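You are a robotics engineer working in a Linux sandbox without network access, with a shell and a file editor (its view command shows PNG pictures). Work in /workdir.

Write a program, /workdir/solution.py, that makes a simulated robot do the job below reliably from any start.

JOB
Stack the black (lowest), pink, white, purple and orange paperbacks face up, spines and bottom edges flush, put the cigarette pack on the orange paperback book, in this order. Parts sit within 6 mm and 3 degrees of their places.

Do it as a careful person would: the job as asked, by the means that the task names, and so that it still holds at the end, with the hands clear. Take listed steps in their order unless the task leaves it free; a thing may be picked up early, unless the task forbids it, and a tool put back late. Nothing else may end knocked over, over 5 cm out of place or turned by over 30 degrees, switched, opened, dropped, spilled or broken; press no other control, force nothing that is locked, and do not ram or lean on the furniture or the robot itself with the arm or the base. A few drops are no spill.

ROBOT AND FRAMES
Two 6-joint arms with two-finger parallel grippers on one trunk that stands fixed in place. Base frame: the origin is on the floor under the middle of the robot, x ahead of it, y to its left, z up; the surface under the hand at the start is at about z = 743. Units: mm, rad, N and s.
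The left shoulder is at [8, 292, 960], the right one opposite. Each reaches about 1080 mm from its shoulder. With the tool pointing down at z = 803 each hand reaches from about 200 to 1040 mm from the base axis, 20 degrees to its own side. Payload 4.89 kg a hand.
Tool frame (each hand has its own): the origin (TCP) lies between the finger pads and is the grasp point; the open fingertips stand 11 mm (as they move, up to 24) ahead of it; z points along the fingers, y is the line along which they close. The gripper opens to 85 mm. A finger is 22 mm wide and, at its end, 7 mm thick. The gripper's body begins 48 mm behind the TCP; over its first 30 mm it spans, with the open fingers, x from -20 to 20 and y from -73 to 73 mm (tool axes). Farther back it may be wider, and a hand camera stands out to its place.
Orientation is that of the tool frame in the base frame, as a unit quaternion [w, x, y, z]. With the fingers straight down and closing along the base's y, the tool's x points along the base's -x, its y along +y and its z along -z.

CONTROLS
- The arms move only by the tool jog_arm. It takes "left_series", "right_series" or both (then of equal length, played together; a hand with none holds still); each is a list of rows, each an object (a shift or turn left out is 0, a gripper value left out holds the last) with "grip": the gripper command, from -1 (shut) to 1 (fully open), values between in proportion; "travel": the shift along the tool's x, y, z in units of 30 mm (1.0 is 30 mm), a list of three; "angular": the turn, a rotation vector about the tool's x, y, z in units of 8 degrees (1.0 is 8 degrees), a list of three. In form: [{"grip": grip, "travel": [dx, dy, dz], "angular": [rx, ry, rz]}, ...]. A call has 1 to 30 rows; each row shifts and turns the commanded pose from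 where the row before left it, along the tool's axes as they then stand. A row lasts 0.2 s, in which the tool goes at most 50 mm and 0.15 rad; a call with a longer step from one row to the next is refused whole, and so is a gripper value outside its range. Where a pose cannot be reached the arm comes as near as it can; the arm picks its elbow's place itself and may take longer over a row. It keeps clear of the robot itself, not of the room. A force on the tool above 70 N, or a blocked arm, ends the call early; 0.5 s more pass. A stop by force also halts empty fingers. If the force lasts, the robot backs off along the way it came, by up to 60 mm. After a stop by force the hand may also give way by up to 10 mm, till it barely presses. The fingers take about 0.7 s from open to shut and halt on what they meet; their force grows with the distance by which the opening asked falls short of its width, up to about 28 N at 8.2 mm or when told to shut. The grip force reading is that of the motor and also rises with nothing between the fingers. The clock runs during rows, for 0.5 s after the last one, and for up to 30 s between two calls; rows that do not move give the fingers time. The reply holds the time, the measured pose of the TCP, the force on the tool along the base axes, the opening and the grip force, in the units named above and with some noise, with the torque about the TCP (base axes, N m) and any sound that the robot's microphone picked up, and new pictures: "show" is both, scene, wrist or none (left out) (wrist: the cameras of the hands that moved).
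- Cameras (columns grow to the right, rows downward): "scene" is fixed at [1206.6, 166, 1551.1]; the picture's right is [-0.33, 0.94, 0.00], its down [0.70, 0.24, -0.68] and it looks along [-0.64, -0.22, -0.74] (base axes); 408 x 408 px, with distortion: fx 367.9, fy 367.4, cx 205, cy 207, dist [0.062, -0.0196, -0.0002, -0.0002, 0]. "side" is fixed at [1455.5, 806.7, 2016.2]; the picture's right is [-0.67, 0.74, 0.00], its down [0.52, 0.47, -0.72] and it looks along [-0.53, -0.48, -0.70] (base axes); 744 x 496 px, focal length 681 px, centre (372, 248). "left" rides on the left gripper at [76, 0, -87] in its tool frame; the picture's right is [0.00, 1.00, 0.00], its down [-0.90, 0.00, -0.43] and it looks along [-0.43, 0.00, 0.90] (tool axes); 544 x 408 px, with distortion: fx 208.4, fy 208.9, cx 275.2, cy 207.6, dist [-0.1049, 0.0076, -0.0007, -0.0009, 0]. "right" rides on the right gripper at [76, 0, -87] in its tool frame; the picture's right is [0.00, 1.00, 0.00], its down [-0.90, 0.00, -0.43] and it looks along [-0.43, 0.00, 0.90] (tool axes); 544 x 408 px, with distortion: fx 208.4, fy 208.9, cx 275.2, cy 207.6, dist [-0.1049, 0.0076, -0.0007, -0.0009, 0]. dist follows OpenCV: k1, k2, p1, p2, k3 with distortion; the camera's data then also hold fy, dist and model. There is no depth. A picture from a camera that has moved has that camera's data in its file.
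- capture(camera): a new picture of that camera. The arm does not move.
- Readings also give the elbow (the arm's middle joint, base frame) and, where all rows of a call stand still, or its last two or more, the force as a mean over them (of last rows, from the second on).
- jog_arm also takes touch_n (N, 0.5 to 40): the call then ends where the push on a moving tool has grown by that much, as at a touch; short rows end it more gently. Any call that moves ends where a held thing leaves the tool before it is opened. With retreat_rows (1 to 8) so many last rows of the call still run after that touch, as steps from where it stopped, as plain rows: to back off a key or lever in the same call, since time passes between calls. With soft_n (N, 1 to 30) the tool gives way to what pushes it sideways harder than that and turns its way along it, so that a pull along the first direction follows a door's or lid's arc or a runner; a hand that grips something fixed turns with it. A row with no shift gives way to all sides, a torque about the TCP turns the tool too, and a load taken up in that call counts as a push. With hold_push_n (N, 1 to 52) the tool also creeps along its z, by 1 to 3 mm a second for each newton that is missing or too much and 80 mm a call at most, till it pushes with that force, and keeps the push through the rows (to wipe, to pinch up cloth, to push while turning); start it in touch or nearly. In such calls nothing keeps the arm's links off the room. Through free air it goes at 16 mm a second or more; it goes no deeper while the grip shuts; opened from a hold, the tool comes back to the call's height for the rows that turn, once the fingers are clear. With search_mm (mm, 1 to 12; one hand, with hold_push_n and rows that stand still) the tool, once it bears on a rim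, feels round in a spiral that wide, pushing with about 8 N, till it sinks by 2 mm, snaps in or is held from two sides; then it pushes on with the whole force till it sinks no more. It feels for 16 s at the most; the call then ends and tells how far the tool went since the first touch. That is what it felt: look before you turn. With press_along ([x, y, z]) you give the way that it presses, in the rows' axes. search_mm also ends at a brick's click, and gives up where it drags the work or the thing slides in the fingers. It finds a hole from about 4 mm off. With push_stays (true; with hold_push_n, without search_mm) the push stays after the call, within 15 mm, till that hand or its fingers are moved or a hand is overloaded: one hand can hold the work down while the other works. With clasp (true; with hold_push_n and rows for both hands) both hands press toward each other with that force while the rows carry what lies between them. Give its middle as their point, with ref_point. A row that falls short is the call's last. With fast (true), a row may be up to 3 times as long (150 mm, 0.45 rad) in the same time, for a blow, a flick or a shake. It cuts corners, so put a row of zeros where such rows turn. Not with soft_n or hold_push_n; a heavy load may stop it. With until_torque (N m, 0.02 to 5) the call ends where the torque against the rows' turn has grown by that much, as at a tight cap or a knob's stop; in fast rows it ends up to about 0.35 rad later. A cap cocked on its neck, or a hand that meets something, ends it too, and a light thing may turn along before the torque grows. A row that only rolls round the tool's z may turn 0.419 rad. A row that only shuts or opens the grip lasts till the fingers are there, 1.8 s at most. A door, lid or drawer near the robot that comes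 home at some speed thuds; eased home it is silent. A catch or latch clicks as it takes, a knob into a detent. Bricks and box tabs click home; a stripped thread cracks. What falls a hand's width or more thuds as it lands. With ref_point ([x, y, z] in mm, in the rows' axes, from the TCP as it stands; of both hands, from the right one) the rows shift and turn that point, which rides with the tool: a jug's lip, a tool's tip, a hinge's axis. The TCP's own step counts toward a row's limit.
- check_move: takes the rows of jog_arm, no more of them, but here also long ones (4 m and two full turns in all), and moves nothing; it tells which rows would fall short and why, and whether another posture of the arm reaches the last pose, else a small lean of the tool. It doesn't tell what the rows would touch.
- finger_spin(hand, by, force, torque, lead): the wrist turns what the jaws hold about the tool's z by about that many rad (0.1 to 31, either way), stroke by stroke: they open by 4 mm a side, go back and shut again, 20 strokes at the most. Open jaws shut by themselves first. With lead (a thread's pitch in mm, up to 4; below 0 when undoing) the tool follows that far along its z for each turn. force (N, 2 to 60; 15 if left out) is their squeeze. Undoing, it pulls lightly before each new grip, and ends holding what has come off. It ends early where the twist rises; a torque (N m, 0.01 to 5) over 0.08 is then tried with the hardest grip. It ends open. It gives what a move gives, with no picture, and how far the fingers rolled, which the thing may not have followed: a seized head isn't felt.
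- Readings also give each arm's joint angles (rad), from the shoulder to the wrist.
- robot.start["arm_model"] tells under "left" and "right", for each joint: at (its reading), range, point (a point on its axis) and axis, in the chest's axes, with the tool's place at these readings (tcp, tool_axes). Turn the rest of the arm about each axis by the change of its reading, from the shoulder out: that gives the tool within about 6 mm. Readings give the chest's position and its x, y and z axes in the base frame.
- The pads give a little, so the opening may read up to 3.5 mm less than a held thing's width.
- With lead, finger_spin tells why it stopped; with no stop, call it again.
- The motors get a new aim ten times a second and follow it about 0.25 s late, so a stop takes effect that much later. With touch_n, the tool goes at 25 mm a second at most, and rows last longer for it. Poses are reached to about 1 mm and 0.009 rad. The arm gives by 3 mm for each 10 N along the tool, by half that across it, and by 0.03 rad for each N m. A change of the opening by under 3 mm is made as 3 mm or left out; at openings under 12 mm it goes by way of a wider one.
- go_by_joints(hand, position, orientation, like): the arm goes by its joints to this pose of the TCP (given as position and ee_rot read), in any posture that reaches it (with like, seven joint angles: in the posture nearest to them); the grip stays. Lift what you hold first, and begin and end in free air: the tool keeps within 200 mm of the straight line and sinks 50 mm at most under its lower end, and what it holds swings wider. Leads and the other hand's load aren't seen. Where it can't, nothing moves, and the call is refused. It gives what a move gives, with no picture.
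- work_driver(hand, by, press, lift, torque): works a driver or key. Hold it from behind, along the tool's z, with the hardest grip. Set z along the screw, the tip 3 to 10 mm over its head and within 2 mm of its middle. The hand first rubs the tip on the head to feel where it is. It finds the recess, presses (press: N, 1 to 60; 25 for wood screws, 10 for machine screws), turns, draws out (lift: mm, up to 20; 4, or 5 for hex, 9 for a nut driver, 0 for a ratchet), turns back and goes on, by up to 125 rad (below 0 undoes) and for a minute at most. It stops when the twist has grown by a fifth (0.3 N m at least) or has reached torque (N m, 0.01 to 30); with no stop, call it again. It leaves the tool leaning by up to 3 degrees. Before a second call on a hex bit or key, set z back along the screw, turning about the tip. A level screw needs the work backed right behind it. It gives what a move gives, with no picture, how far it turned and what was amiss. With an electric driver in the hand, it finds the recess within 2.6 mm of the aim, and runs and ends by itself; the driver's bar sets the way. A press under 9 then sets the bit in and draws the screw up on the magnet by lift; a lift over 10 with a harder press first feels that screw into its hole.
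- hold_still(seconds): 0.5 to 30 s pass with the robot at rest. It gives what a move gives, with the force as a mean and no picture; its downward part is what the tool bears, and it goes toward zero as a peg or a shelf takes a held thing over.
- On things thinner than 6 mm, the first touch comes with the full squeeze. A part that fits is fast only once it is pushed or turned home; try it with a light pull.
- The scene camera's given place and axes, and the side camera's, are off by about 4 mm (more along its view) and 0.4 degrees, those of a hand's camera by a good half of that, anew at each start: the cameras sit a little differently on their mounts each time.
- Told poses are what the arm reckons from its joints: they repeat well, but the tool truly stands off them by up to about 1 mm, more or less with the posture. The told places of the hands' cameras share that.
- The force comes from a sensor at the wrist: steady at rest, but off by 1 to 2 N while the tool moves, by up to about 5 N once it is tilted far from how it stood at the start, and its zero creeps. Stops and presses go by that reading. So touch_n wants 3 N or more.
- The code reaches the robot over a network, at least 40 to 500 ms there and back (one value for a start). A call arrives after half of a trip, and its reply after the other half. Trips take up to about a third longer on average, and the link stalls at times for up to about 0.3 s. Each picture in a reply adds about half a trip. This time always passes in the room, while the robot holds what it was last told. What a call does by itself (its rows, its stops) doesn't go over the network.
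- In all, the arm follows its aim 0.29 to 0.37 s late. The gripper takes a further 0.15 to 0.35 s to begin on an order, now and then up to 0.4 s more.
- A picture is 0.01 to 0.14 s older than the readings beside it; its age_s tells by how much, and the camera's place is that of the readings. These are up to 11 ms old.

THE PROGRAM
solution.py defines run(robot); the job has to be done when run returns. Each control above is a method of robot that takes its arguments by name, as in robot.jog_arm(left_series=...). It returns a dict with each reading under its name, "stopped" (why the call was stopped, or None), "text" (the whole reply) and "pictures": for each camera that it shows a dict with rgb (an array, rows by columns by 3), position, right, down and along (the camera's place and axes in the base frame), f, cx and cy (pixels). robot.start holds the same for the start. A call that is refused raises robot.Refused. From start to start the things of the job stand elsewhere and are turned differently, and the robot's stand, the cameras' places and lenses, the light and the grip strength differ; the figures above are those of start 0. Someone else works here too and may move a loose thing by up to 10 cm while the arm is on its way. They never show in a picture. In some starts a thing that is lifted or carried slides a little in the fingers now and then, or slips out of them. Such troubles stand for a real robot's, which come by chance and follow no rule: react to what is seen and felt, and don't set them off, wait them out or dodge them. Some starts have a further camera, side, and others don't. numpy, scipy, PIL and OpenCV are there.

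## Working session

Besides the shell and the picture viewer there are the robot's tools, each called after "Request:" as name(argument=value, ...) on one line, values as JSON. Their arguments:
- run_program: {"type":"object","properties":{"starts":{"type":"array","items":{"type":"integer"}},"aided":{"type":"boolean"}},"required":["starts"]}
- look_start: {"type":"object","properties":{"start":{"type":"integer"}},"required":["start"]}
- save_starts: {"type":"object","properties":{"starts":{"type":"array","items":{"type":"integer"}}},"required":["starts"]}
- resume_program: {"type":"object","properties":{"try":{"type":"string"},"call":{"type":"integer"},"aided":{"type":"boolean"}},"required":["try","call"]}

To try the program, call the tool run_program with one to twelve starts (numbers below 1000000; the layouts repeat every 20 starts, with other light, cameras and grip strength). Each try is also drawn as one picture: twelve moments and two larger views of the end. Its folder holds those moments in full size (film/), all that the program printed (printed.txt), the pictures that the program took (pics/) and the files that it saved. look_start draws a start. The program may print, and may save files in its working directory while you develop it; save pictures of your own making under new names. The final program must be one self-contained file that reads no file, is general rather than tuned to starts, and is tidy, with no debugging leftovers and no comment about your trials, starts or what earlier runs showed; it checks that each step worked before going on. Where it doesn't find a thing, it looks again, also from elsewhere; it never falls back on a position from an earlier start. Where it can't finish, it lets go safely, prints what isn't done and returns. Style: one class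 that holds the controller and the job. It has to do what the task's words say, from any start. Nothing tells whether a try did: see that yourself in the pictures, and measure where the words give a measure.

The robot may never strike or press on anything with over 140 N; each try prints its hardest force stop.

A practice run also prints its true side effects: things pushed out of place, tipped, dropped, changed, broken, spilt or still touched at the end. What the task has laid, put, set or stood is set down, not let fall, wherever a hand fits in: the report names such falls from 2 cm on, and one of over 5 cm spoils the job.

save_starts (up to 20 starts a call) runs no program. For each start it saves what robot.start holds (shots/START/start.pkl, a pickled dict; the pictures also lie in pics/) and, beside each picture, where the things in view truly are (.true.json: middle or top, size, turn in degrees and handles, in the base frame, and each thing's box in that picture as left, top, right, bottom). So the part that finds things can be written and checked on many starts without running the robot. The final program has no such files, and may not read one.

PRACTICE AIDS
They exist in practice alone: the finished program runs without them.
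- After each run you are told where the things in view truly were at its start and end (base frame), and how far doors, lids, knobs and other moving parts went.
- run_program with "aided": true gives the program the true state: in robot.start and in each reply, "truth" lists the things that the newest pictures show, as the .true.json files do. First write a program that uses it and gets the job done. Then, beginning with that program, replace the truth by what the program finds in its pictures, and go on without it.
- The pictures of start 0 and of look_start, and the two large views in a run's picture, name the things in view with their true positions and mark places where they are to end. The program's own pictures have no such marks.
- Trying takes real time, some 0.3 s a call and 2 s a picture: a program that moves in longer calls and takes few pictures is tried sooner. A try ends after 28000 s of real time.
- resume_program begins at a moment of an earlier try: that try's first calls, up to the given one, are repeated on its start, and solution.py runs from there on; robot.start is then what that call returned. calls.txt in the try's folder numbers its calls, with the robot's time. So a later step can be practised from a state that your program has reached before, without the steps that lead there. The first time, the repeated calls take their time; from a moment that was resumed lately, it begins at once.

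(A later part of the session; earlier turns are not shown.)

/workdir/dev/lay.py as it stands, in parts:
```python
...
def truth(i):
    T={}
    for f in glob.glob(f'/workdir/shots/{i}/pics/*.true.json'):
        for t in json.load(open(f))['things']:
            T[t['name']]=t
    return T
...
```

View /workdir/dev/side_0.png

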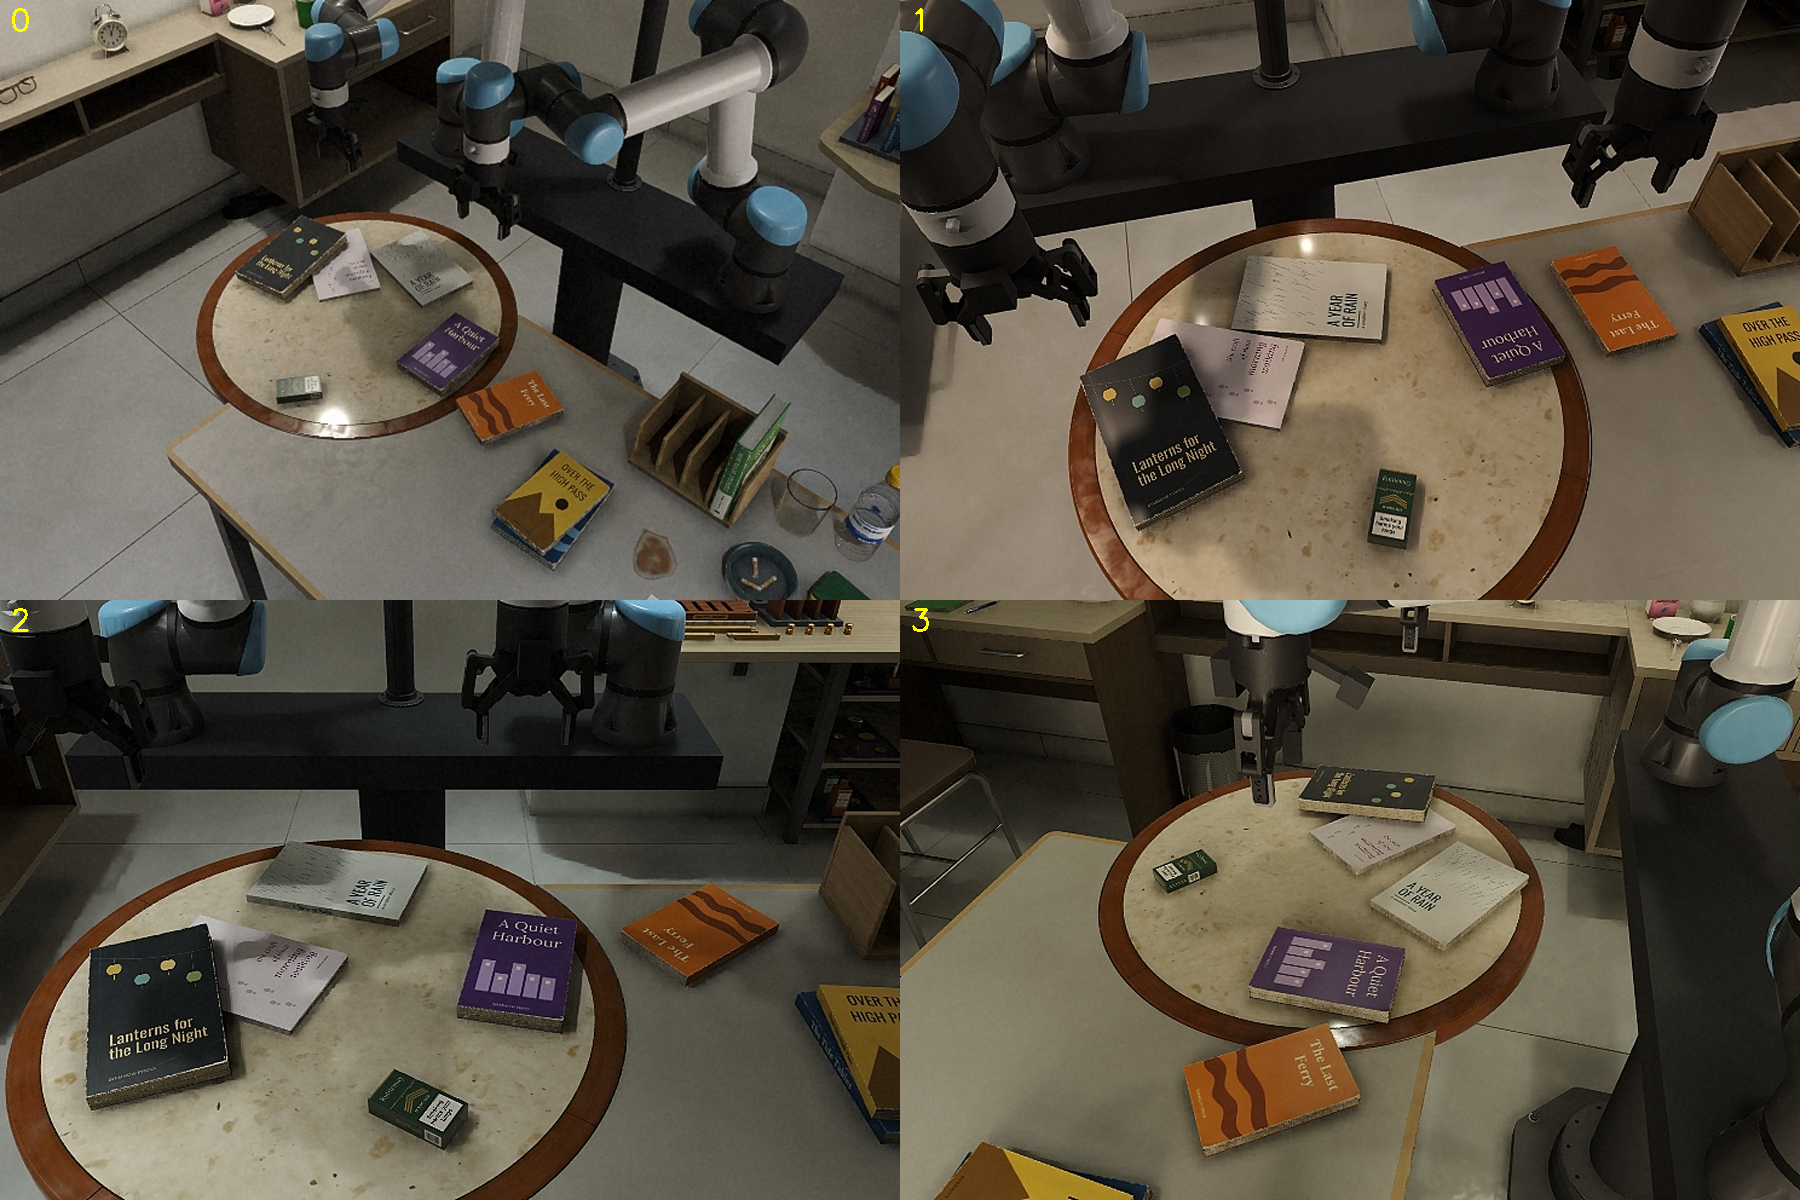

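View /workdir/dev/side_4.png

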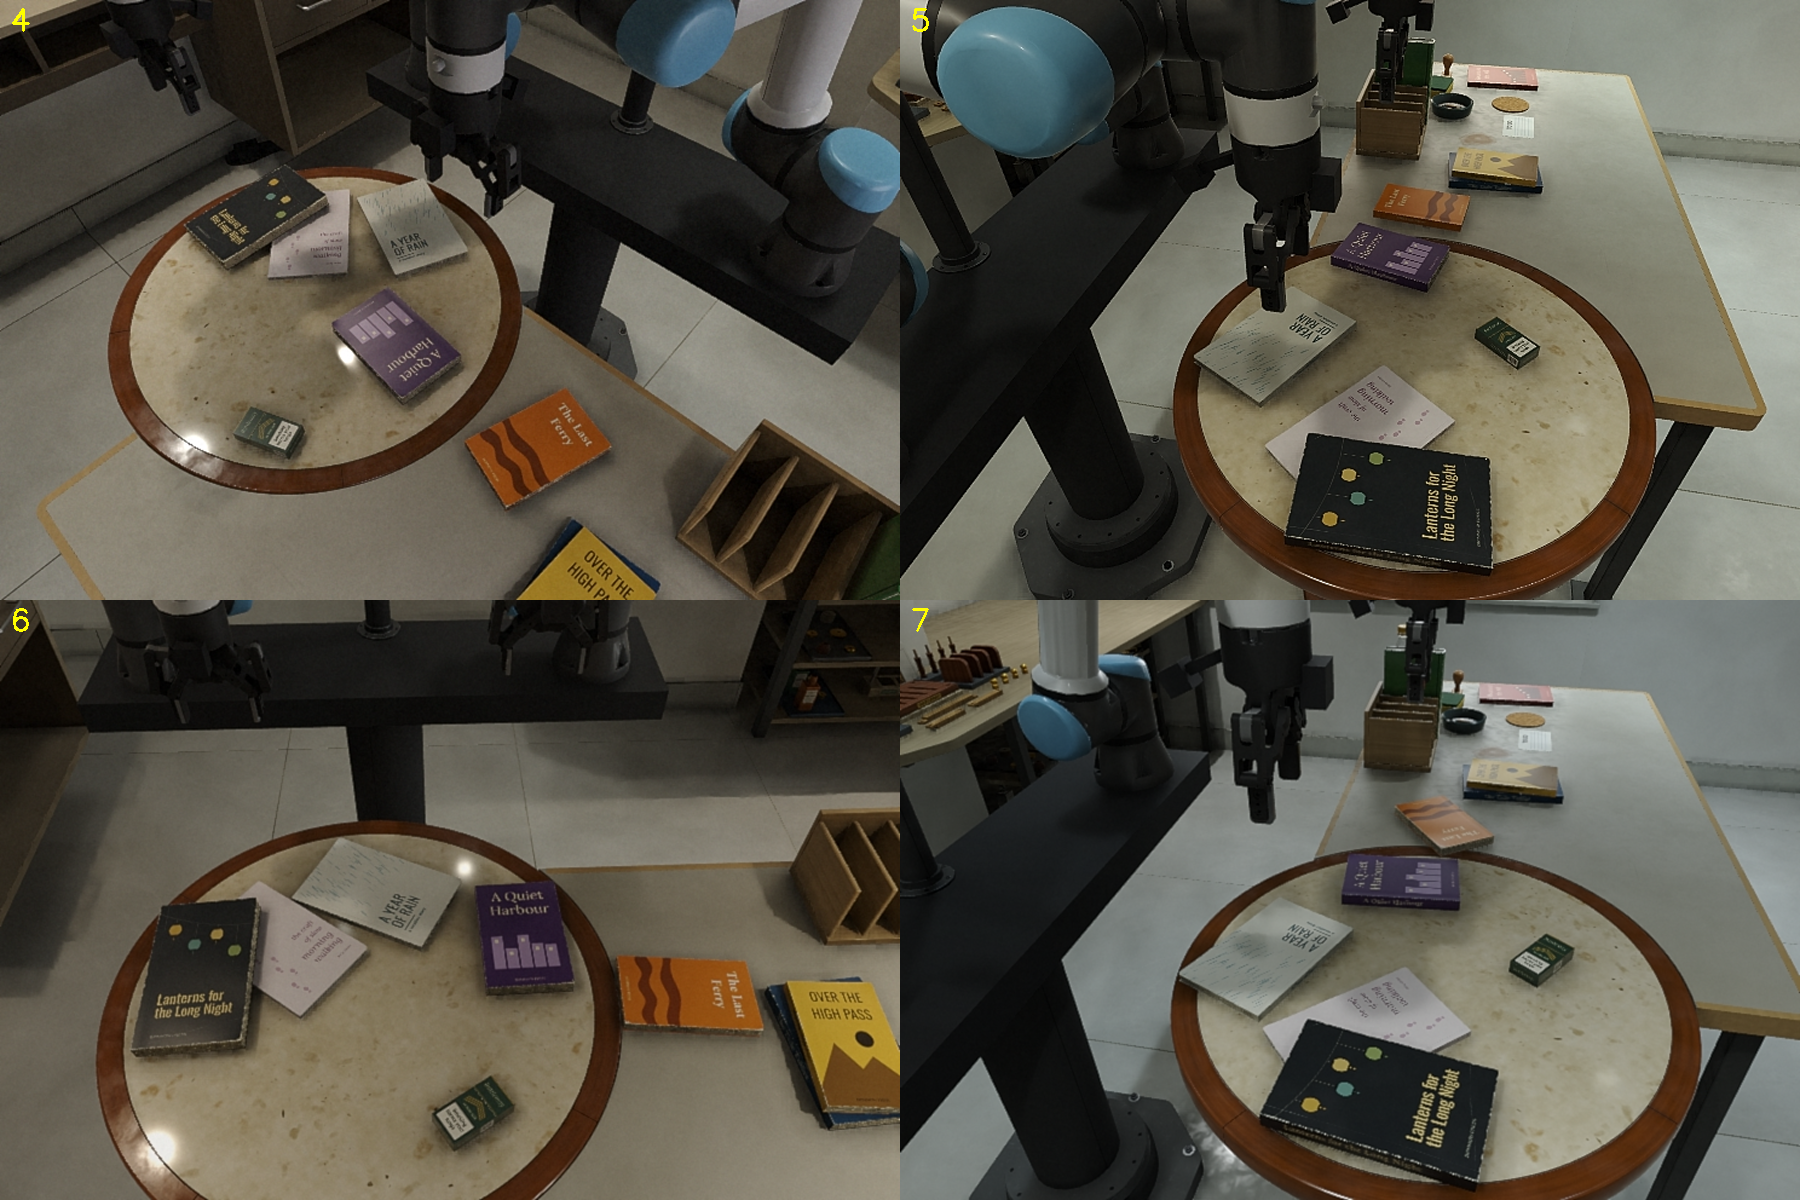

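```bash
cd /workdir; cat > dev/geo.py <<'E'
import numpy as np, cv2, pickle
def project(p, P):
    P=np.asarray(P,float)
    d=P-np.asarray(p['position'])
    x=d@np.asarray(p['right']); y=d@np.asarray(p['down']); z=d@np.asarray(p['along'])
    a=x/z; b=y/z
    k=p.get('dist')
    r2=a*a+b*b
    ok=z>1
    if k is not None:
        k1,k2,p1,p2,k3=k
        rad=1+k1*r2+k2*r2*r2+k3*r2**3
        a,b=a*rad+2*p1*a*b+p2*(r2+2*a*a), b*rad+p1*(r2+2*b*b)+2*p2*a*b
        ok&=r2<6
    return np.stack([p['f']*a+p['cx'], p.get('fy',p['f'])*b+p['cy']],-1),ok
def ortho(p,z,x0=200,x1=1150,y0=-650,y1=750,res=2.0):
    xs=np.arange(x0,x1,res); ys=np.arange(y0,y1,res)
    X,Y=np.meshgrid(xs,ys,indexing='ij')
    uv,ok=project(p,np.stack([X,Y,np.full_like(X,z)],-1))
    uv[~ok]=-10
    return cv2.remap(p['rgb'],uv[...,0].astype('f'),uv[...,1].astype('f'),cv2.INTER_CUBIC)
E
python3 -c "
import sys; sys.path.insert(0,'dev')
from geo import *
rows=[]
for i in range(20):
    s=pickle.load(open(f'shots/{i}/start.pkl','rb'))
    im=ortho(s['pictures']['scene'],750,res=3.0)[:,:,::-1].copy()
    cv2.putText(im,str(i),(10,30),0,1,(0,255,255),2)
    rows.append(im)
cv2.imwrite('dev/o.png',np.vstack([np.hstack(rows[k:k+4]) for k in range(0,20,4)]))
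"
```

```text
(no output)
```

View /workdir/dev/o.png

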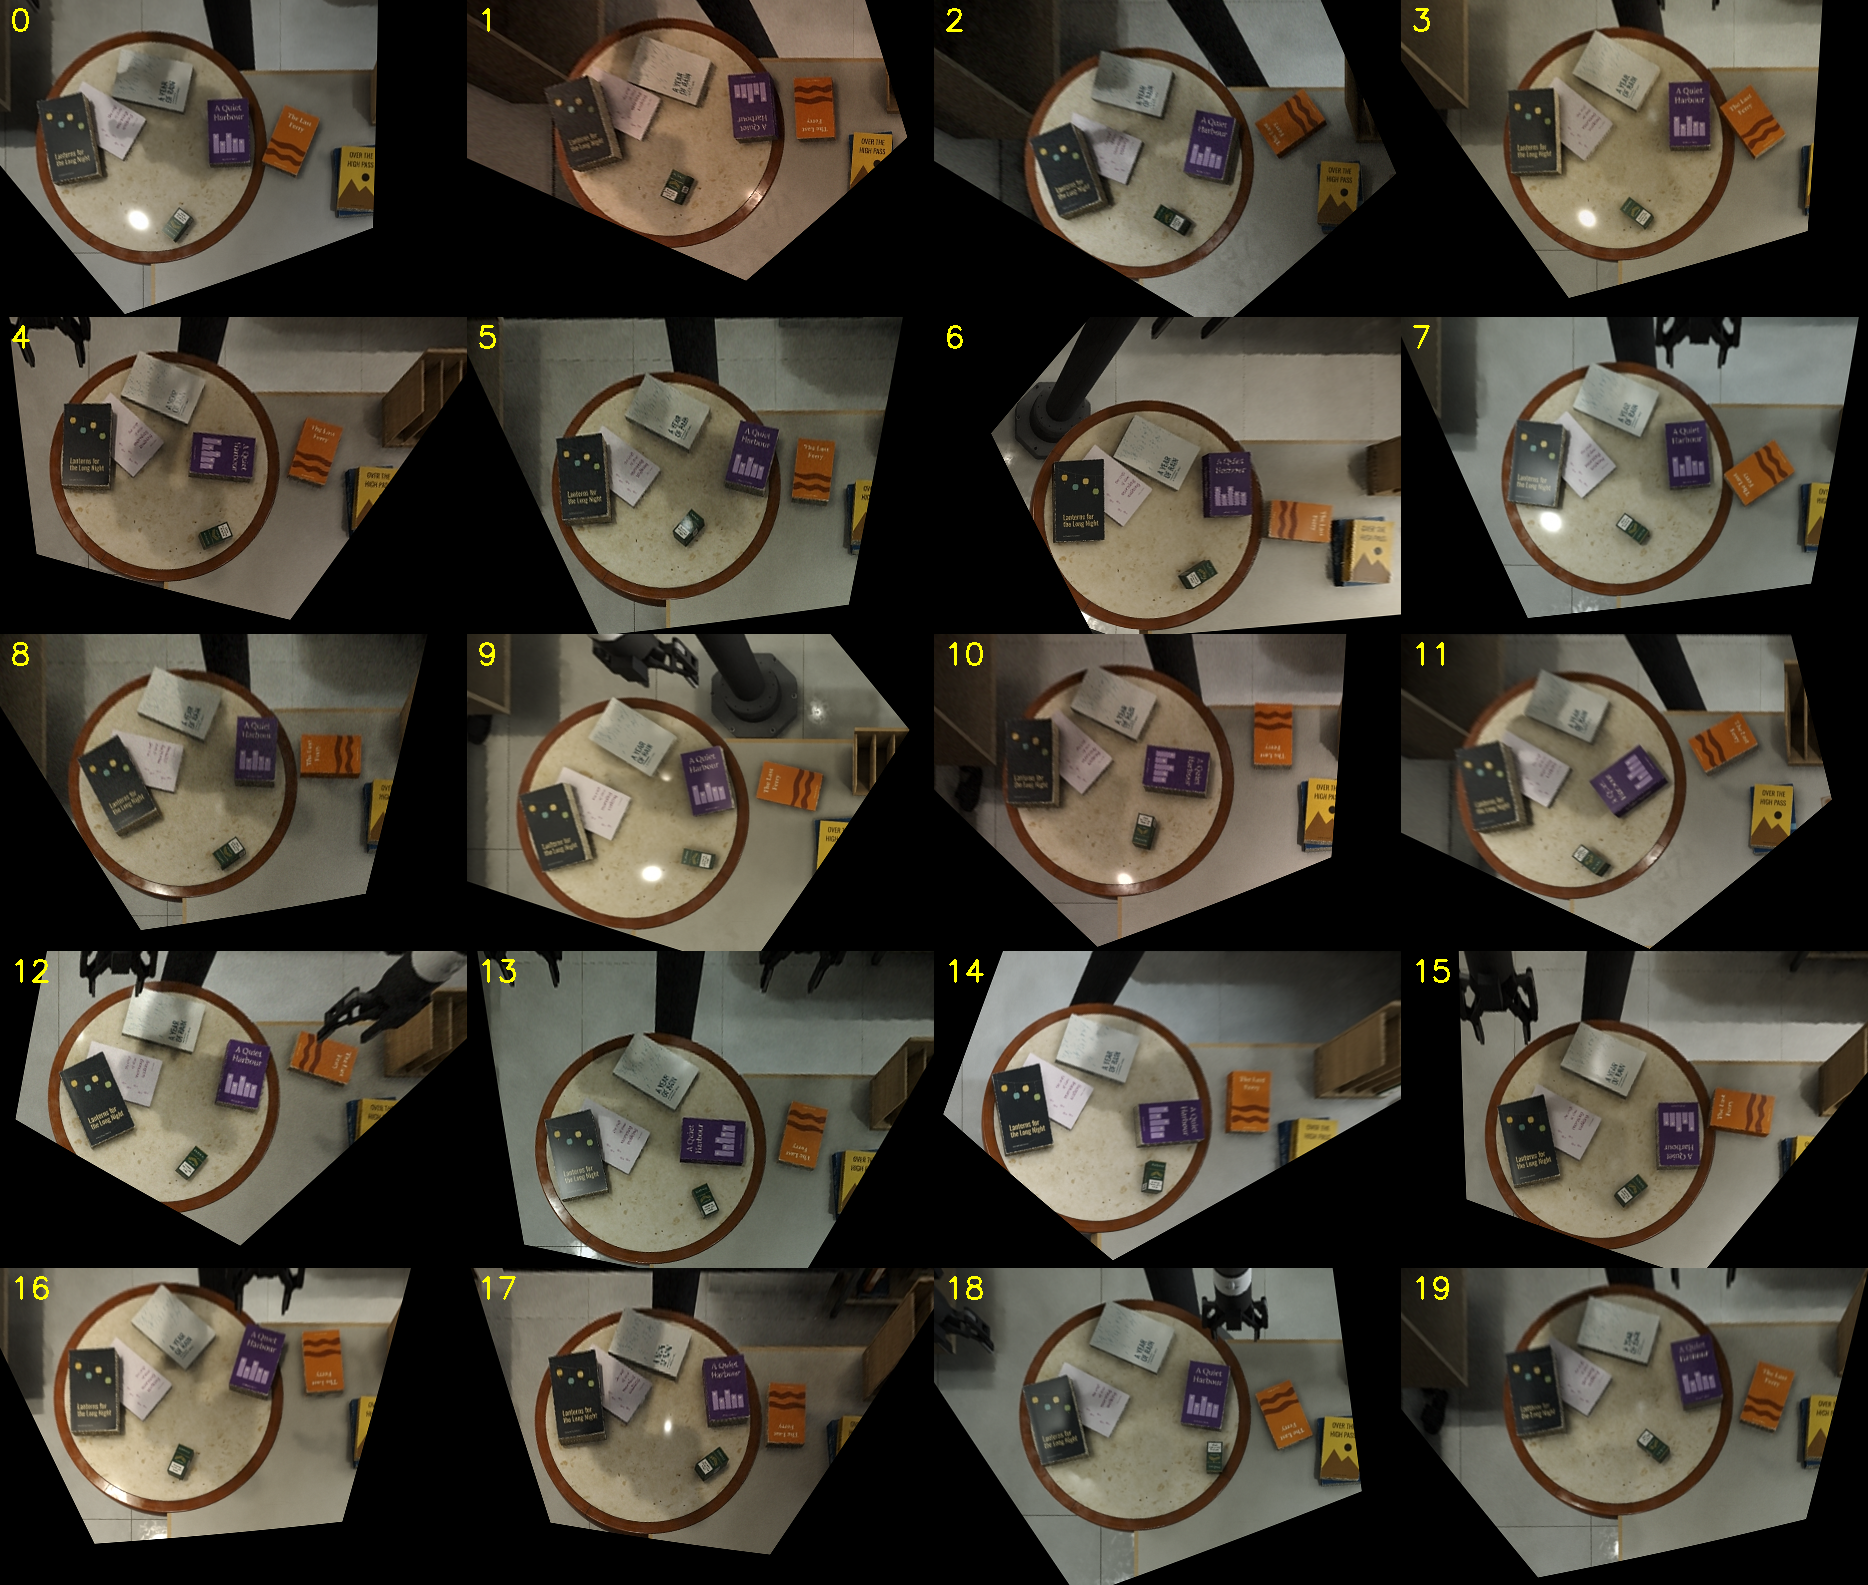

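```bash
cd /workdir; cat > dev/base.py <<'E'
import numpy as np, cv2, time, pickle
from scipy.spatial.transform import Rotation as Rot
np.set_printoptions(precision=1,suppress=True,linewidth=200)
def quat2R(q): return Rot.from_quat([q[1],q[2],q[3],q[0]]).as_matrix()
def down(a):
    "tool pointing down, tool x along base angle a (deg)"
    a=np.radians(a); x=np.array([np.cos(a),np.sin(a),0]); z=np.array([0,0,-1.])
    return np.stack([x,np.cross(z,x),z],1)
class B:
    def __init__(s,robot):
        s.r=robot; s.last=robot.start; s.truth={}; s.upd(robot.start)
        s.cmd={h:s.pose(h) for h in ('left','right')}
    def upd(s,rep):
        s.last=rep
        t=rep.get('truth')
        if t:
            if isinstance(t,dict): t=t.get('things',t)
            for x in t: s.truth[x['name']]=x
        return rep
    def pose(s,h): return np.array(s.last[h+'_position'],float),quat2R(s.last[h+'_ee_rot'])
    def rows(s,h,p,R,n,grip=None,frm=None):
        p0,R0=frm or s.cmd[h]
        rv=Rot.from_matrix(R0.T@R).as_rotvec()
        out=[];Rc=R0
        for i in range(n):
            row={'travel':list(Rc.T@(p-p0)/n/30),'angular':list(np.degrees(rv)/n/8)}
            if grip is not None: row['grip']=grip
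            out.append(row); Rc=Rc@Rot.from_rotvec(rv/n).as_matrix()
        return out
    def move(s,step=40,grip=None,n=None,tag='',turn=0.14,pad=0,**kw):
        T={h:kw.pop(h) for h in ('left','right') if h in kw}
        for h in T:
            p,R=T[h]; T[h]=(np.array(p,float),s.cmd[h][1] if R is None else R)
        if n is None:
            n=1
            for h,(p,R) in T.items():
                n=max(n,int(np.ceil(np.linalg.norm(p-s.cmd[h][0])/step)),int(np.ceil(Rot.from_matrix(s.cmd[h][1].T@R).magnitude()/turn)))
        a={h+'_series':s.rows(h,*T[h],n,grip)+[{}]*pad for h in T}
        rep=s.upd(s.r.jog_arm(**a,**kw))
        for h in T: s.cmd[h]=T[h] if not rep['stopped'] else s.pose(h)
        s.say(tag,T)
        return rep
    def say(s,tag,hs=('left','right')):
        r=s.last
        print(tag,'t=%.1f'%r['clock'],'STOP:'+str(r['stopped']) if r['stopped'] else '',' | '.join('%s p%s F%s w%.1f'%(h[0],np.array(r[h+'_position']),np.array(r[h+'_force']),r[h+'_gripper_width']) for h in hs))
    def T(s,n):
        t=s.truth[n]; return t['centre'],t['yaw'],t['tilt']
    def extra(s):
        keys=set(s.last)
        print('   TEXT:',[l for l in s.last['text'].split('\n') if l.split(':')[0] not in keys])
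E
cat > dev/e1.py <<'E'
def run(robot):
    b=B(robot)
    print(type(robot.start.get('truth')), list(robot.start))
    n='purple paperback book'
    c,yaw,_=b.T(n); c=np.array(c); L=186
    u=np.array([-np.sin(np.radians(yaw)),np.cos(np.radians(yaw)),0])
    if u[1]<0:u=-u
    a=np.degrees(np.arctan2(u[1],u[0]))
    RL,RR=down(a),down(a+180)
    def at(d,z,c=c): return dict(left=([*(c+u*d)[:2],z],RL),right=([*(c-u*d)[:2],z],RR))
    b.move(**at(160,900),tag='above',show='both'); b.extra()
    for d in (120,100,80,60):
        T=at(d,900)
        r=robot.check_move(**{h+'_series':b.rows(h,np.array(T[h][0]),T[h][1],2) for h in T})
        print(d,r['text'], [k for k in r])
    b.move(**at(L/2+11+12,790),tag='low',show='both'); b.extra()
    robot.capture(camera='side')
    for h in ('left','right'):
        T=at(L/2+11+12,745)
        b.move(**{h:T[h]},step=3,touch_n=3,tag='touch'); b.extra()
        b.upd(robot.hold_still(seconds=0.5)); b.say('still')
        T=at(L/2+11+12,760)
        b.move(**{h:T[h]},tag='up',pad=2)
    b.move(**at(L/2+11+12,755.5),tag='ready',pad=2)
    for d in (4,2,0,-1,-2,-3):
        b.move(**at(L/2+11+d,755.5),tag='in %d'%d,pad=3,step=3)
    r=b.move(**at(L/2+11-3,790),tag='lift',pad=3,step=8,show='both'); b.extra(); print(b.T(n))
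    b.upd(robot.capture(camera='side'))
    b.upd(robot.hold_still(seconds=10)); b.say('still')
    b.move(**at(L/2+11-3,790,c+[60,-30,0]),tag='carry',pad=3,step=15,show='scene'); print(b.T(n))
    b.move(**at(L/2+11-3,755.5,c+[60,-30,0]),tag='down',pad=3,step=5,show='scene'); print(b.T(n))
    b.move(**at(L/2+11+10,755.5,c+[60,-30,0]),tag='open',pad=3,step=5); 
    b.move(**at(L/2+11+10,900,c+[60,-30,0]),tag='up',show='scene'); print(b.T(n))
E
cat dev/base.py dev/e1.py > solution.py
```

```text
(no output)
```

Request:
run_program(starts=[4], aided=true)

```text
start 4: the program ran to its end; ended at 48 s after 27 calls; force stops 0; side effects: none; picture: runs/002_start4/film.png
truly, at the start (base frame, mm): black paperback book middle [595.0, -384.0, 755.0], turned 88.0 degrees; pale pink paperback book middle [550.0, -283.0, 745.0], turned 138.0 degrees; white paperback book middle [410.0, -159.0, 746.0], turned 157.0 degrees; purple paperback book middle [618.0, 16.0, 748.0], turned -5.0 degrees; orange paperback book middle [603.0, 295.0, 747.0], turned 72.0 degrees; cigarette pack middle [851.0, 2.0, 753.0], turned -158.0 degrees; cover of the black paperback book middle [595.0, -385.0, 771.0], turned to -0.0 degrees (shut 0.0, open 180.0); front half of the black paperback book middle [595.0, -385.0, 765.0], turned to -0.0 degrees (shut 0.0, open 180.0); cover of the pale pink paperback book middle [550.0, -283.0, 751.0], turned to -0.0 degrees (shut 0.0, open 180.0); front half of the pale pink paperback book middle [550.0, -283.0, 749.0], turned to -0.0 degrees (shut 0.0, open 180.0); cover of the purple paperback book middle [618.0, 16.0, 762.0], turned to -0.0 degrees (shut 0.0, open 180.0); front half of the purple paperback book middle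 [618.0, 16.0, 757.0], turned to -0.0 degrees (shut 0.0, open 180.0); cover of the orange paperback book middle [603.0, 295.0, 758.0], turned to -0.0 degrees (shut 0.0, open 180.0); front half of the orange paperback book middle [603.0, 295.0, 754.0], turned to -0.0 degrees (shut 0.0, open 180.0); cover of the white paperback book middle [410.0, -159.0, 754.0], turned to -0.0 degrees (shut 0.0, open 180.0); front half of the white paperback book middle [410.0, -159.0, 751.0], turned to -0.0 degrees (shut 0.0, open 180.0)
truly, at the end (base frame, mm): black paperback book middle [595.0, -384.0, 755.0], turned 88.0 degrees; pale pink paperback book middle [550.0, -283.0, 745.0], turned 138.0 degrees; white paperback book middle [410.0, -159.0, 746.0], turned 157.0 degrees; purple paperback book middle [609.0, -39.0, 748.0], turned -5.0 degrees; orange paperback book middle [603.0, 295.0, 747.0], turned 72.0 degrees; cigarette pack middle [851.0, 2.0, 753.0], turned -158.0 degrees; cover of the purple paperback book middle [609.0, -39.0, 762.0], turned to -0.0 degrees (shut 0.0, open 180.0); front half of the purple paperback book middle [609.0, -39.0, 757.0], turned to -0.0 degrees (shut 0.0, open 180.0); cover of the pale pink paperback book middle [550.0, -283.0, 751.0], turned to -0.0 degrees (shut 0.0, open 180.0); front half of the pale pink paperback book middle [550.0, -283.0, 749.0], turned to -0.0 degrees (shut 0.0, open 180.0); cover of the orange paperback book middle [603.0, 295.0, 758.0], turned to -0.0 degrees (shut 0.0, open 180.0); front half of the orange paperback book middle [603.0, 295.0, 754.0], turned to -0.0 degrees (shut 0.0, open 180.0); cigarette pack lid middle [867.0, -36.0, 756.0], turned to -0.0 degrees (shut 0.0, open 150.0); cover of the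 white paperback book middle [410.0, -159.0, 754.0], turned to -0.0 degrees (shut 0.0, open 180.0); cover of the black paperback book middle [595.0, -385.0, 771.0], turned to -0.0 degrees (shut 0.0, open 180.0); front half of the white paperback book middle [410.0, -159.0, 751.0], turned to -0.0 degrees (shut 0.0, open 180.0)
truly, parts that move: cover of the black paperback book turns from 0 (shut) to 180 (open) degrees: -0 at the start, -0 to -0 on the way, -0 at the end; front half of the black paperback book turns from 0 (shut) to 180 (open) degrees: -0 at the start, -0 to -0 on the way, -0 at the end; cover of the pale pink paperback book turns from 0 (shut) to 180 (open) degrees: -0 at the start, -0 to -0 on the way, -0 at the end; front half of the pale pink paperback book turns from 0 (shut) to 180 (open) degrees: -0 at the start, -0 to -0 on the way, -0 at the end; cover of the purple paperback book turns from 0 (shut) to 180 (open) degrees: -0 at the start, -0 to -0 on the way, -0 at the end; front half of the purple paperback book turns from 0 (shut) to 180 (open) degrees: -0 at the start, -0 to -0 on the way, -0 at the end; cover of the orange paperback book turns from 0 (shut) to 180 (open) degrees: -0 at the start, -0 to -0 on the way, -0 at the end; front half of the orange paperback book turns from 0 (shut) to 180 (open) degrees: -0 at the start, -0 to -0 on the way, -0 at the end
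   TEXT: []
touch t=8.8 STOP:stopped in row 14 (left hand): the force on the tool changed by as much as was asked; the commanded pose now lies on the row's line, as far along as the tool got l p[627.8 131.1 753.8] F[0.2 0.6 1.1] w85.2
   TEXT: []
still t=9.9  l p[628.  131.1 753.8] F[-0.2  0.7  1.1] w85.2 | r p[608.2 -99.1 789.6] F[-0.5  0.6 -0.1] w85.2
up t=11.2  l p[627.9 132.1 760.2] F[0.3 0.5 0.2] w85.2
touch t=13.3 STOP:stopped in row 7 (right hand): the force on the tool changed by as much as was asked; the commanded pose now lies on the row's line, as far along as the tool got r p[608.1 -99.  773.8] F[-0.3  0.2  1.2] w85.2
   TEXT: []
still t=14.3  l p[627.9 132.1 760.2] F[0.5 0.2 0.3] w85.2 | r p[608.1 -99.  773.8] F[-0.5  0.2  0.8] w85.2
up t=15.6  r p[609.  -99.1 773.1] F[-4.  -1.3 29.4] w85.6
ready t=17.8  l p[628.  131.8 756. ] F[0.1 0.5 0. ] w85.2 | r p[609.3 -99.1 773. ] F[-5.8 -2.1 38.3] w86.0
in 4 t=19.7  l p[627.5 123.7 756.2] F[0.9 0.7 0.5] w85.2 | r p[610.9 -95.2 772.5] F[ -5.1 -14.4  39.8] w86.4
in 2 t=21.2  l p[627.3 122.4 755.5] F[0.5 0.4 0.6] w85.2 | r p[610.8 -92.5 771.6] F[ -5.5 -12.8  38.4] w87.2
in 0 t=22.7  l p[627.2 119.9 755.1] F[0.2 0.7 0.8] w85.2 | r p[611.3 -90.8 771. ] F[ -5.  -13.5  36.2] w88.0
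in -1 t=24.2  l p[626.9 118.6 755.6] F[-0.1  0.6  0.3] w85.2 | r p[611.5 -90.4 771. ] F[ -4.8 -14.5  37.5] w88.0
in -2 t=25.8  l p[626.9 118.6 755.6] F[0.1 0.5 0.4] w85.2 | r p[611.6 -89.6 770.7] F[ -5.4 -16.6  37.9] w88.0
in -3 t=27.3  l p[626.6 117.1 755.7] F[0.3 0.3 0.1] w85.2 | r p[611.7 -89.1 770.7] F[ -3.1 -17.6  37.8] w88.0
lift t=28.9 STOP:stopped in row 5 (right hand): the held thing left the tool; the commanded pose is now the measured one l p[626.9 116.7 786. ] F[ 0.   0.3 -0.1] w85.2 | r p[609.3 -85.  786.2] F[-0.2  0.3 -0.2] w85.2
   TEXT: []
([602.0, -28.0, 748.0], -5.0, 0)
still t=39.8  l p[627.  116.6 786.1] F[ 0.4 -0.2 -0.5] w85.2 | r p[609.3 -84.9 786.2] F[-0.8  1.  -0.6] w85.2
carry t=42.1  l p[686.9  86.8 789.9] F[-0.2  0.3  0.7] w85.2 | r p[ 669.2 -114.4  790.1] F[-1.   0.1  0.6] w85.2
([602.0, -28.0, 748.0], -5.0, 0)
down t=44.8  l p[686.5  86.6 756.8] F[ 0.2 -0.3  0.7] w85.2 | r p[ 666.5 -113.9  769.3] F[-12.9  -2.   31.8] w86.4
([602.0, -28.0, 748.0], -5.0, 0)
open t=46.8  l p[687.5  99.1 756.6] F[ 0.2 -0.3  0.4] w85.2 | r p[ 667.4 -124.   768.5] F[-5.4  8.3 27.9] w86.0
up t=48.3  l p[687.8  99.2 900.8] F[0.  0.1 0.1] w85.2 | r p[ 667.3 -127.2  900.1] F[ 0.1  0.1 -0.6] w85.2
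([609.0, -39.0, 748.0], -5.0, 0)
```

```bash
cd /workdir; ls runs runs/002_start4 runs/002_start4/pics; head -20 runs/002_start4/printed.txt | cut -c1-700; cat runs/002_start4/calls.txt | head -8 | cut -c1-250
```

```text
runs:
002_start4

runs/002_start4:
calls.txt
film
film.png
pics
printed.txt
solution.py

runs/002_start4/pics:
000_left.json
000_left.png
000_right.json
000_right.png
000_scene.json
000_scene.png
000_side.json
000_side.png
001_left.json
001_left.png
001_right.json
001_right.png
001_scene.json
001_scene.png
006_left.json
006_left.png
006_right.json
006_right.png
006_scene.json
006_scene.png
007_side.json
007_side.png
024_left.json
024_left.png
024_right.json
024_right.png
024_scene.json
024_scene.png
025_side.json
025_side.png
028_scene.json
028_scene.png
029_scene.json
029_scene.png
031_scene.json
031_scene.png
<class 'list'> ['stopped', 'text', 'clock', 'left_position', 'left_ee_rot', 'left_force', 'left_wrist_torque', 'left_gripper_width', 'left_gripper_force', 'left_joint angles', 'left_elbow', 'right_position', 'right_ee_rot', 'right_force', 'right_wrist_torque', 'right_gripper_width', 'right_gripper_force', 'right_joint angles', 'right_elbow', 'chest position', 'chest axes', 'truth', 'pictures', 'arm_model']
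above t=3.3  l p[631.9 175.9 900.7] F[0.3 0.  0.3] w85.2 | r p[ 604.3 -142.6  899.2] F[ 0.5 -0.1 -0.7] w85.2
   TEXT: []
120 every row is in reach ['stopped', 'text', 'every row is in reach', 'truth', 'pictures']
100 every row is in reach ['stopped', 'text', 'every row is in reach', 'truth', 'pictures']
80 every row is in reach ['stopped', 'text', 'every row is in reach', 'truth', 'pictures']
60 every row is in reach ['stopped', 'text', 'every row is in reach', 'truth', 'pictures']
low t=5.1  l p[628.1 131.  791. ] F[0.3 0.2 0.4] w85.2 | r p[608.1 -99.1 789.7] F[-0.8  1.1 -0.4] w85.2
   TEXT: []
touch t=8.8 STOP:stopped in row 14 (left hand): the force on the tool changed by as much as was asked; the commanded pose now lies on the row's line, as far along as the tool got l p[627.8 131.1 753.8] F[0.2 0.6 1.1] w85.2
   TEXT: []
still t=9.9  l p[628.  131.1 753.8] F[-0.2  0.7  1.1] w85.2 | r p[608.2 -99.1 789.6] F[-0.5  0.6 -0.1] w85.2
up t=11.2  l p[627.9 132.1 760.2] F[0.3 0.5 0.2] w85.2
touch t=13.3 STOP:stopped in row 7 (right hand): the force on the tool changed by as much as was asked; the commanded pose now lies on the row's line, as far along as the tool got r p[608.1 -99.  773.8] F[-0.3  0.2  1.2] w85.2
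   TEXT: []
still t=14.3  l p[627.9 132.1 760.2] F[0.5 0.2 0.3] w85.2 | r p[608.1 -99.  773.8] F[-0.5  0.2  0.8] w85.2
up t=15.6  r p[609.  -99.1 773.1] F[-4.  -1.3 29.4] w85.6
ready t=17.8  l p[628.  131.8 756. ] F[0.1 0.5 0. ] w85.2 | r p[609.3 -99.1 773. ] F[-5.8 -2.1 38.3] w86.0
in 4 t=19.7  l p[627.5 123.7 756.2] F[0.9 0.7 0.5] w85.2 | r p[610.9 -95.2 772.5] F[ -5.1 -14.4  39.8] w86.4
in 2 t=21.2  l p[627.3 122.4 755.5] F[0.5 0.4 0.6] w85.2 | r p[610.8 -92.5 771.6] F[ -5.5 -12.8  38.4] w87.2
1 3.3 s jog_arm
2 3.5 s check_move
3 3.6 s check_move
4 3.7 s check_move
5 3.8 s check_move
6 5.1 s jog_arm
7 5.3 s capture
8 8.8 s jog_arm
```

```bash
cd /workdir; cat > dev/mont.py <<'E'
import sys,cv2,numpy as np
out=sys.argv[1]; cols=int(sys.argv[2]); W=int(sys.argv[3]); ims=[]
for f in sys.argv[4:]:
    im=cv2.imread(f); h=int(W*0.75); s=min(W/im.shape[1],h/im.shape[0])
    im=cv2.resize(im,None,fx=s,fy=s,interpolation=cv2.INTER_AREA if s<1 else cv2.INTER_CUBIC)
    c=np.zeros((h,W,3),np.uint8); c[:im.shape[0],:im.shape[1]]=im[:h,:W]
    cv2.putText(c,f.split('/')[-1][:-4],(5,14),0,0.5,(0,255,255),1); ims.append(c)
while len(ims)%cols: ims.append(ims[0]*0)
cv2.imwrite(out,np.vstack([np.hstack(ims[k:k+cols]) for k in range(0,len(ims),cols)]))
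E
python3 dev/mont.py dev/m.png 2 640 runs/002_start4/pics/{001_left,001_right,006_left,007_side}.png
```

```text
(no output)
```

View /workdir/dev/m.png

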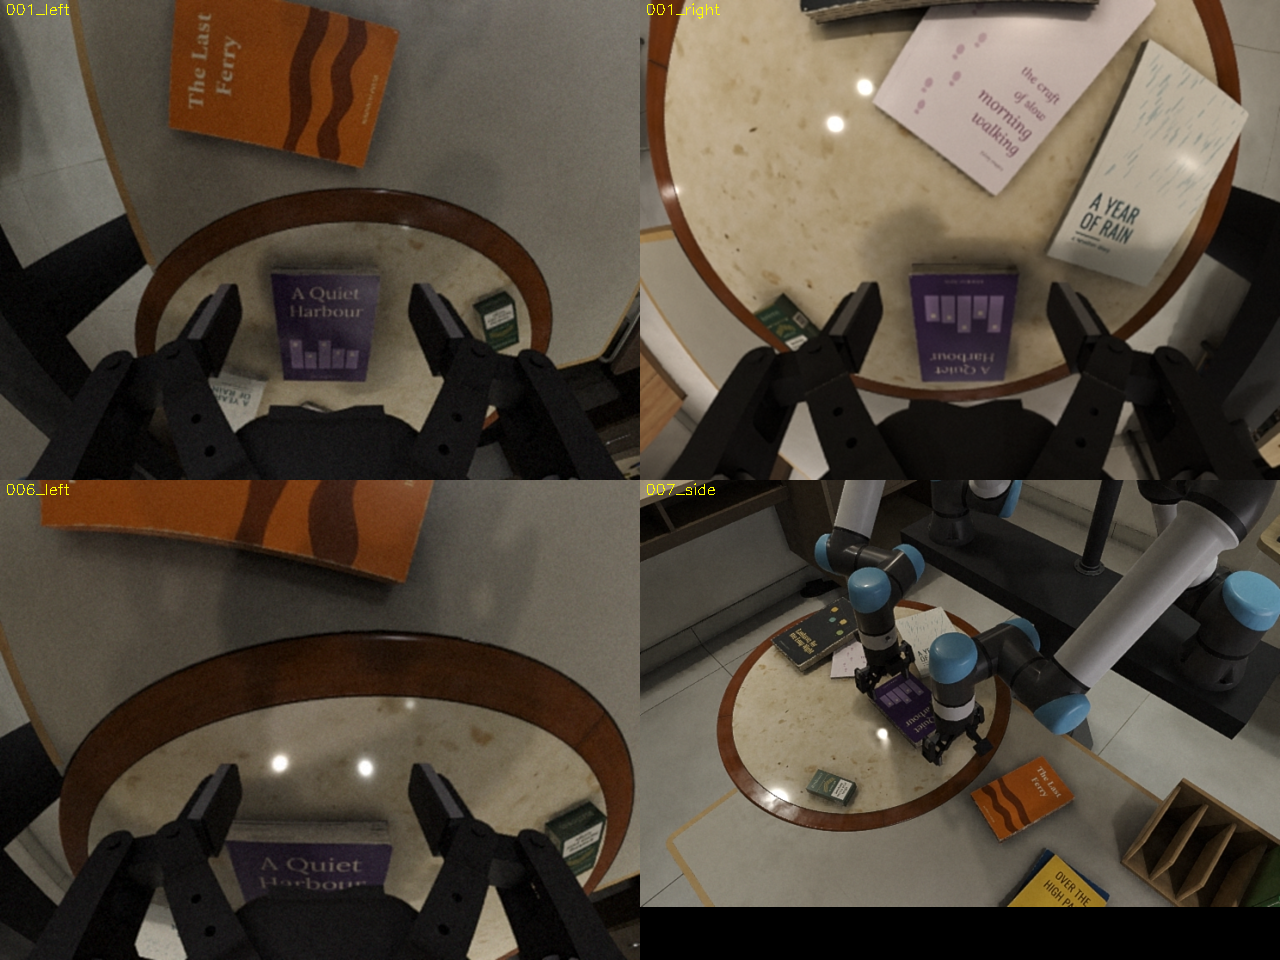

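```bash
cd /workdir; cat > dev/e1.py <<'E'
def run(robot):
    b=B(robot)
    n='purple paperback book'; L=186
    def frame():
        c,yaw,_=b.T(n); c=np.array(c)
        u=np.array([-np.sin(np.radians(yaw)),np.cos(np.radians(yaw)),0])
        if u[1]<0:u=-u
        return c,np.degrees(np.arctan2(u[1],u[0]))
    def at(d,z,c,a):
        u=np.array([np.cos(np.radians(a)),np.sin(np.radians(a)),0])
        return dict(left=([*(c+u*d)[:2],z],down(a)),right=([*(c-u*d)[:2],z],down(a+180)))
    b.move(**at(160,900,*frame()),tag='above',show='scene')
    c,a=frame(); print(c,a)
    b.move(**at(L/2+11+12,790,c,a),tag='low')
    for h in ('left','right'):
        T=at(L/2+11+12,745,c,a)
        b.move(**{h:T[h]},step=3,touch_n=3,tag='touch')
        T=at(L/2+11+12,760,c,a)
        b.move(**{h:T[h]},tag='up',pad=2)
    z=755.5
    b.move(**at(L/2+11+12,z,c,a),tag='ready',pad=2)
    for d in (4,2,0,-1,-2,-3):
        b.move(**at(L/2+11+d,z,c,a),tag='in %d'%d,pad=3,step=3)
    d=L/2+11-3
    r=b.move(**at(d,790,c,a),tag='lift',pad=3,step=8,show='both'); print(b.T(n))
    b.upd(robot.capture(camera='side'))
    b.upd(robot.hold_still(seconds=10)); b.say('still')
    c=c+[60,30,0]
    b.move(**at(d,790,c,a),tag='carry',pad=3,step=15,show='scene'); print(b.T(n))
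    for k in range(4):
        a+=10
        b.move(**at(d,790,c,a),tag='turn',pad=0,n=2); 
    b.upd(robot.capture(camera='side'));print(b.T(n),c,a)
    b.move(**at(d,z,c,a),tag='down',pad=3,step=5,show='scene'); print(b.T(n))
    b.move(**at(L/2+11+10,z,c,a),tag='open',pad=3,step=5); 
    b.move(**at(L/2+11+10,900,c,a),tag='up',show='scene'); print(b.T(n))
E
cat dev/base.py dev/e1.py > solution.py
```

```text
(no output)
```

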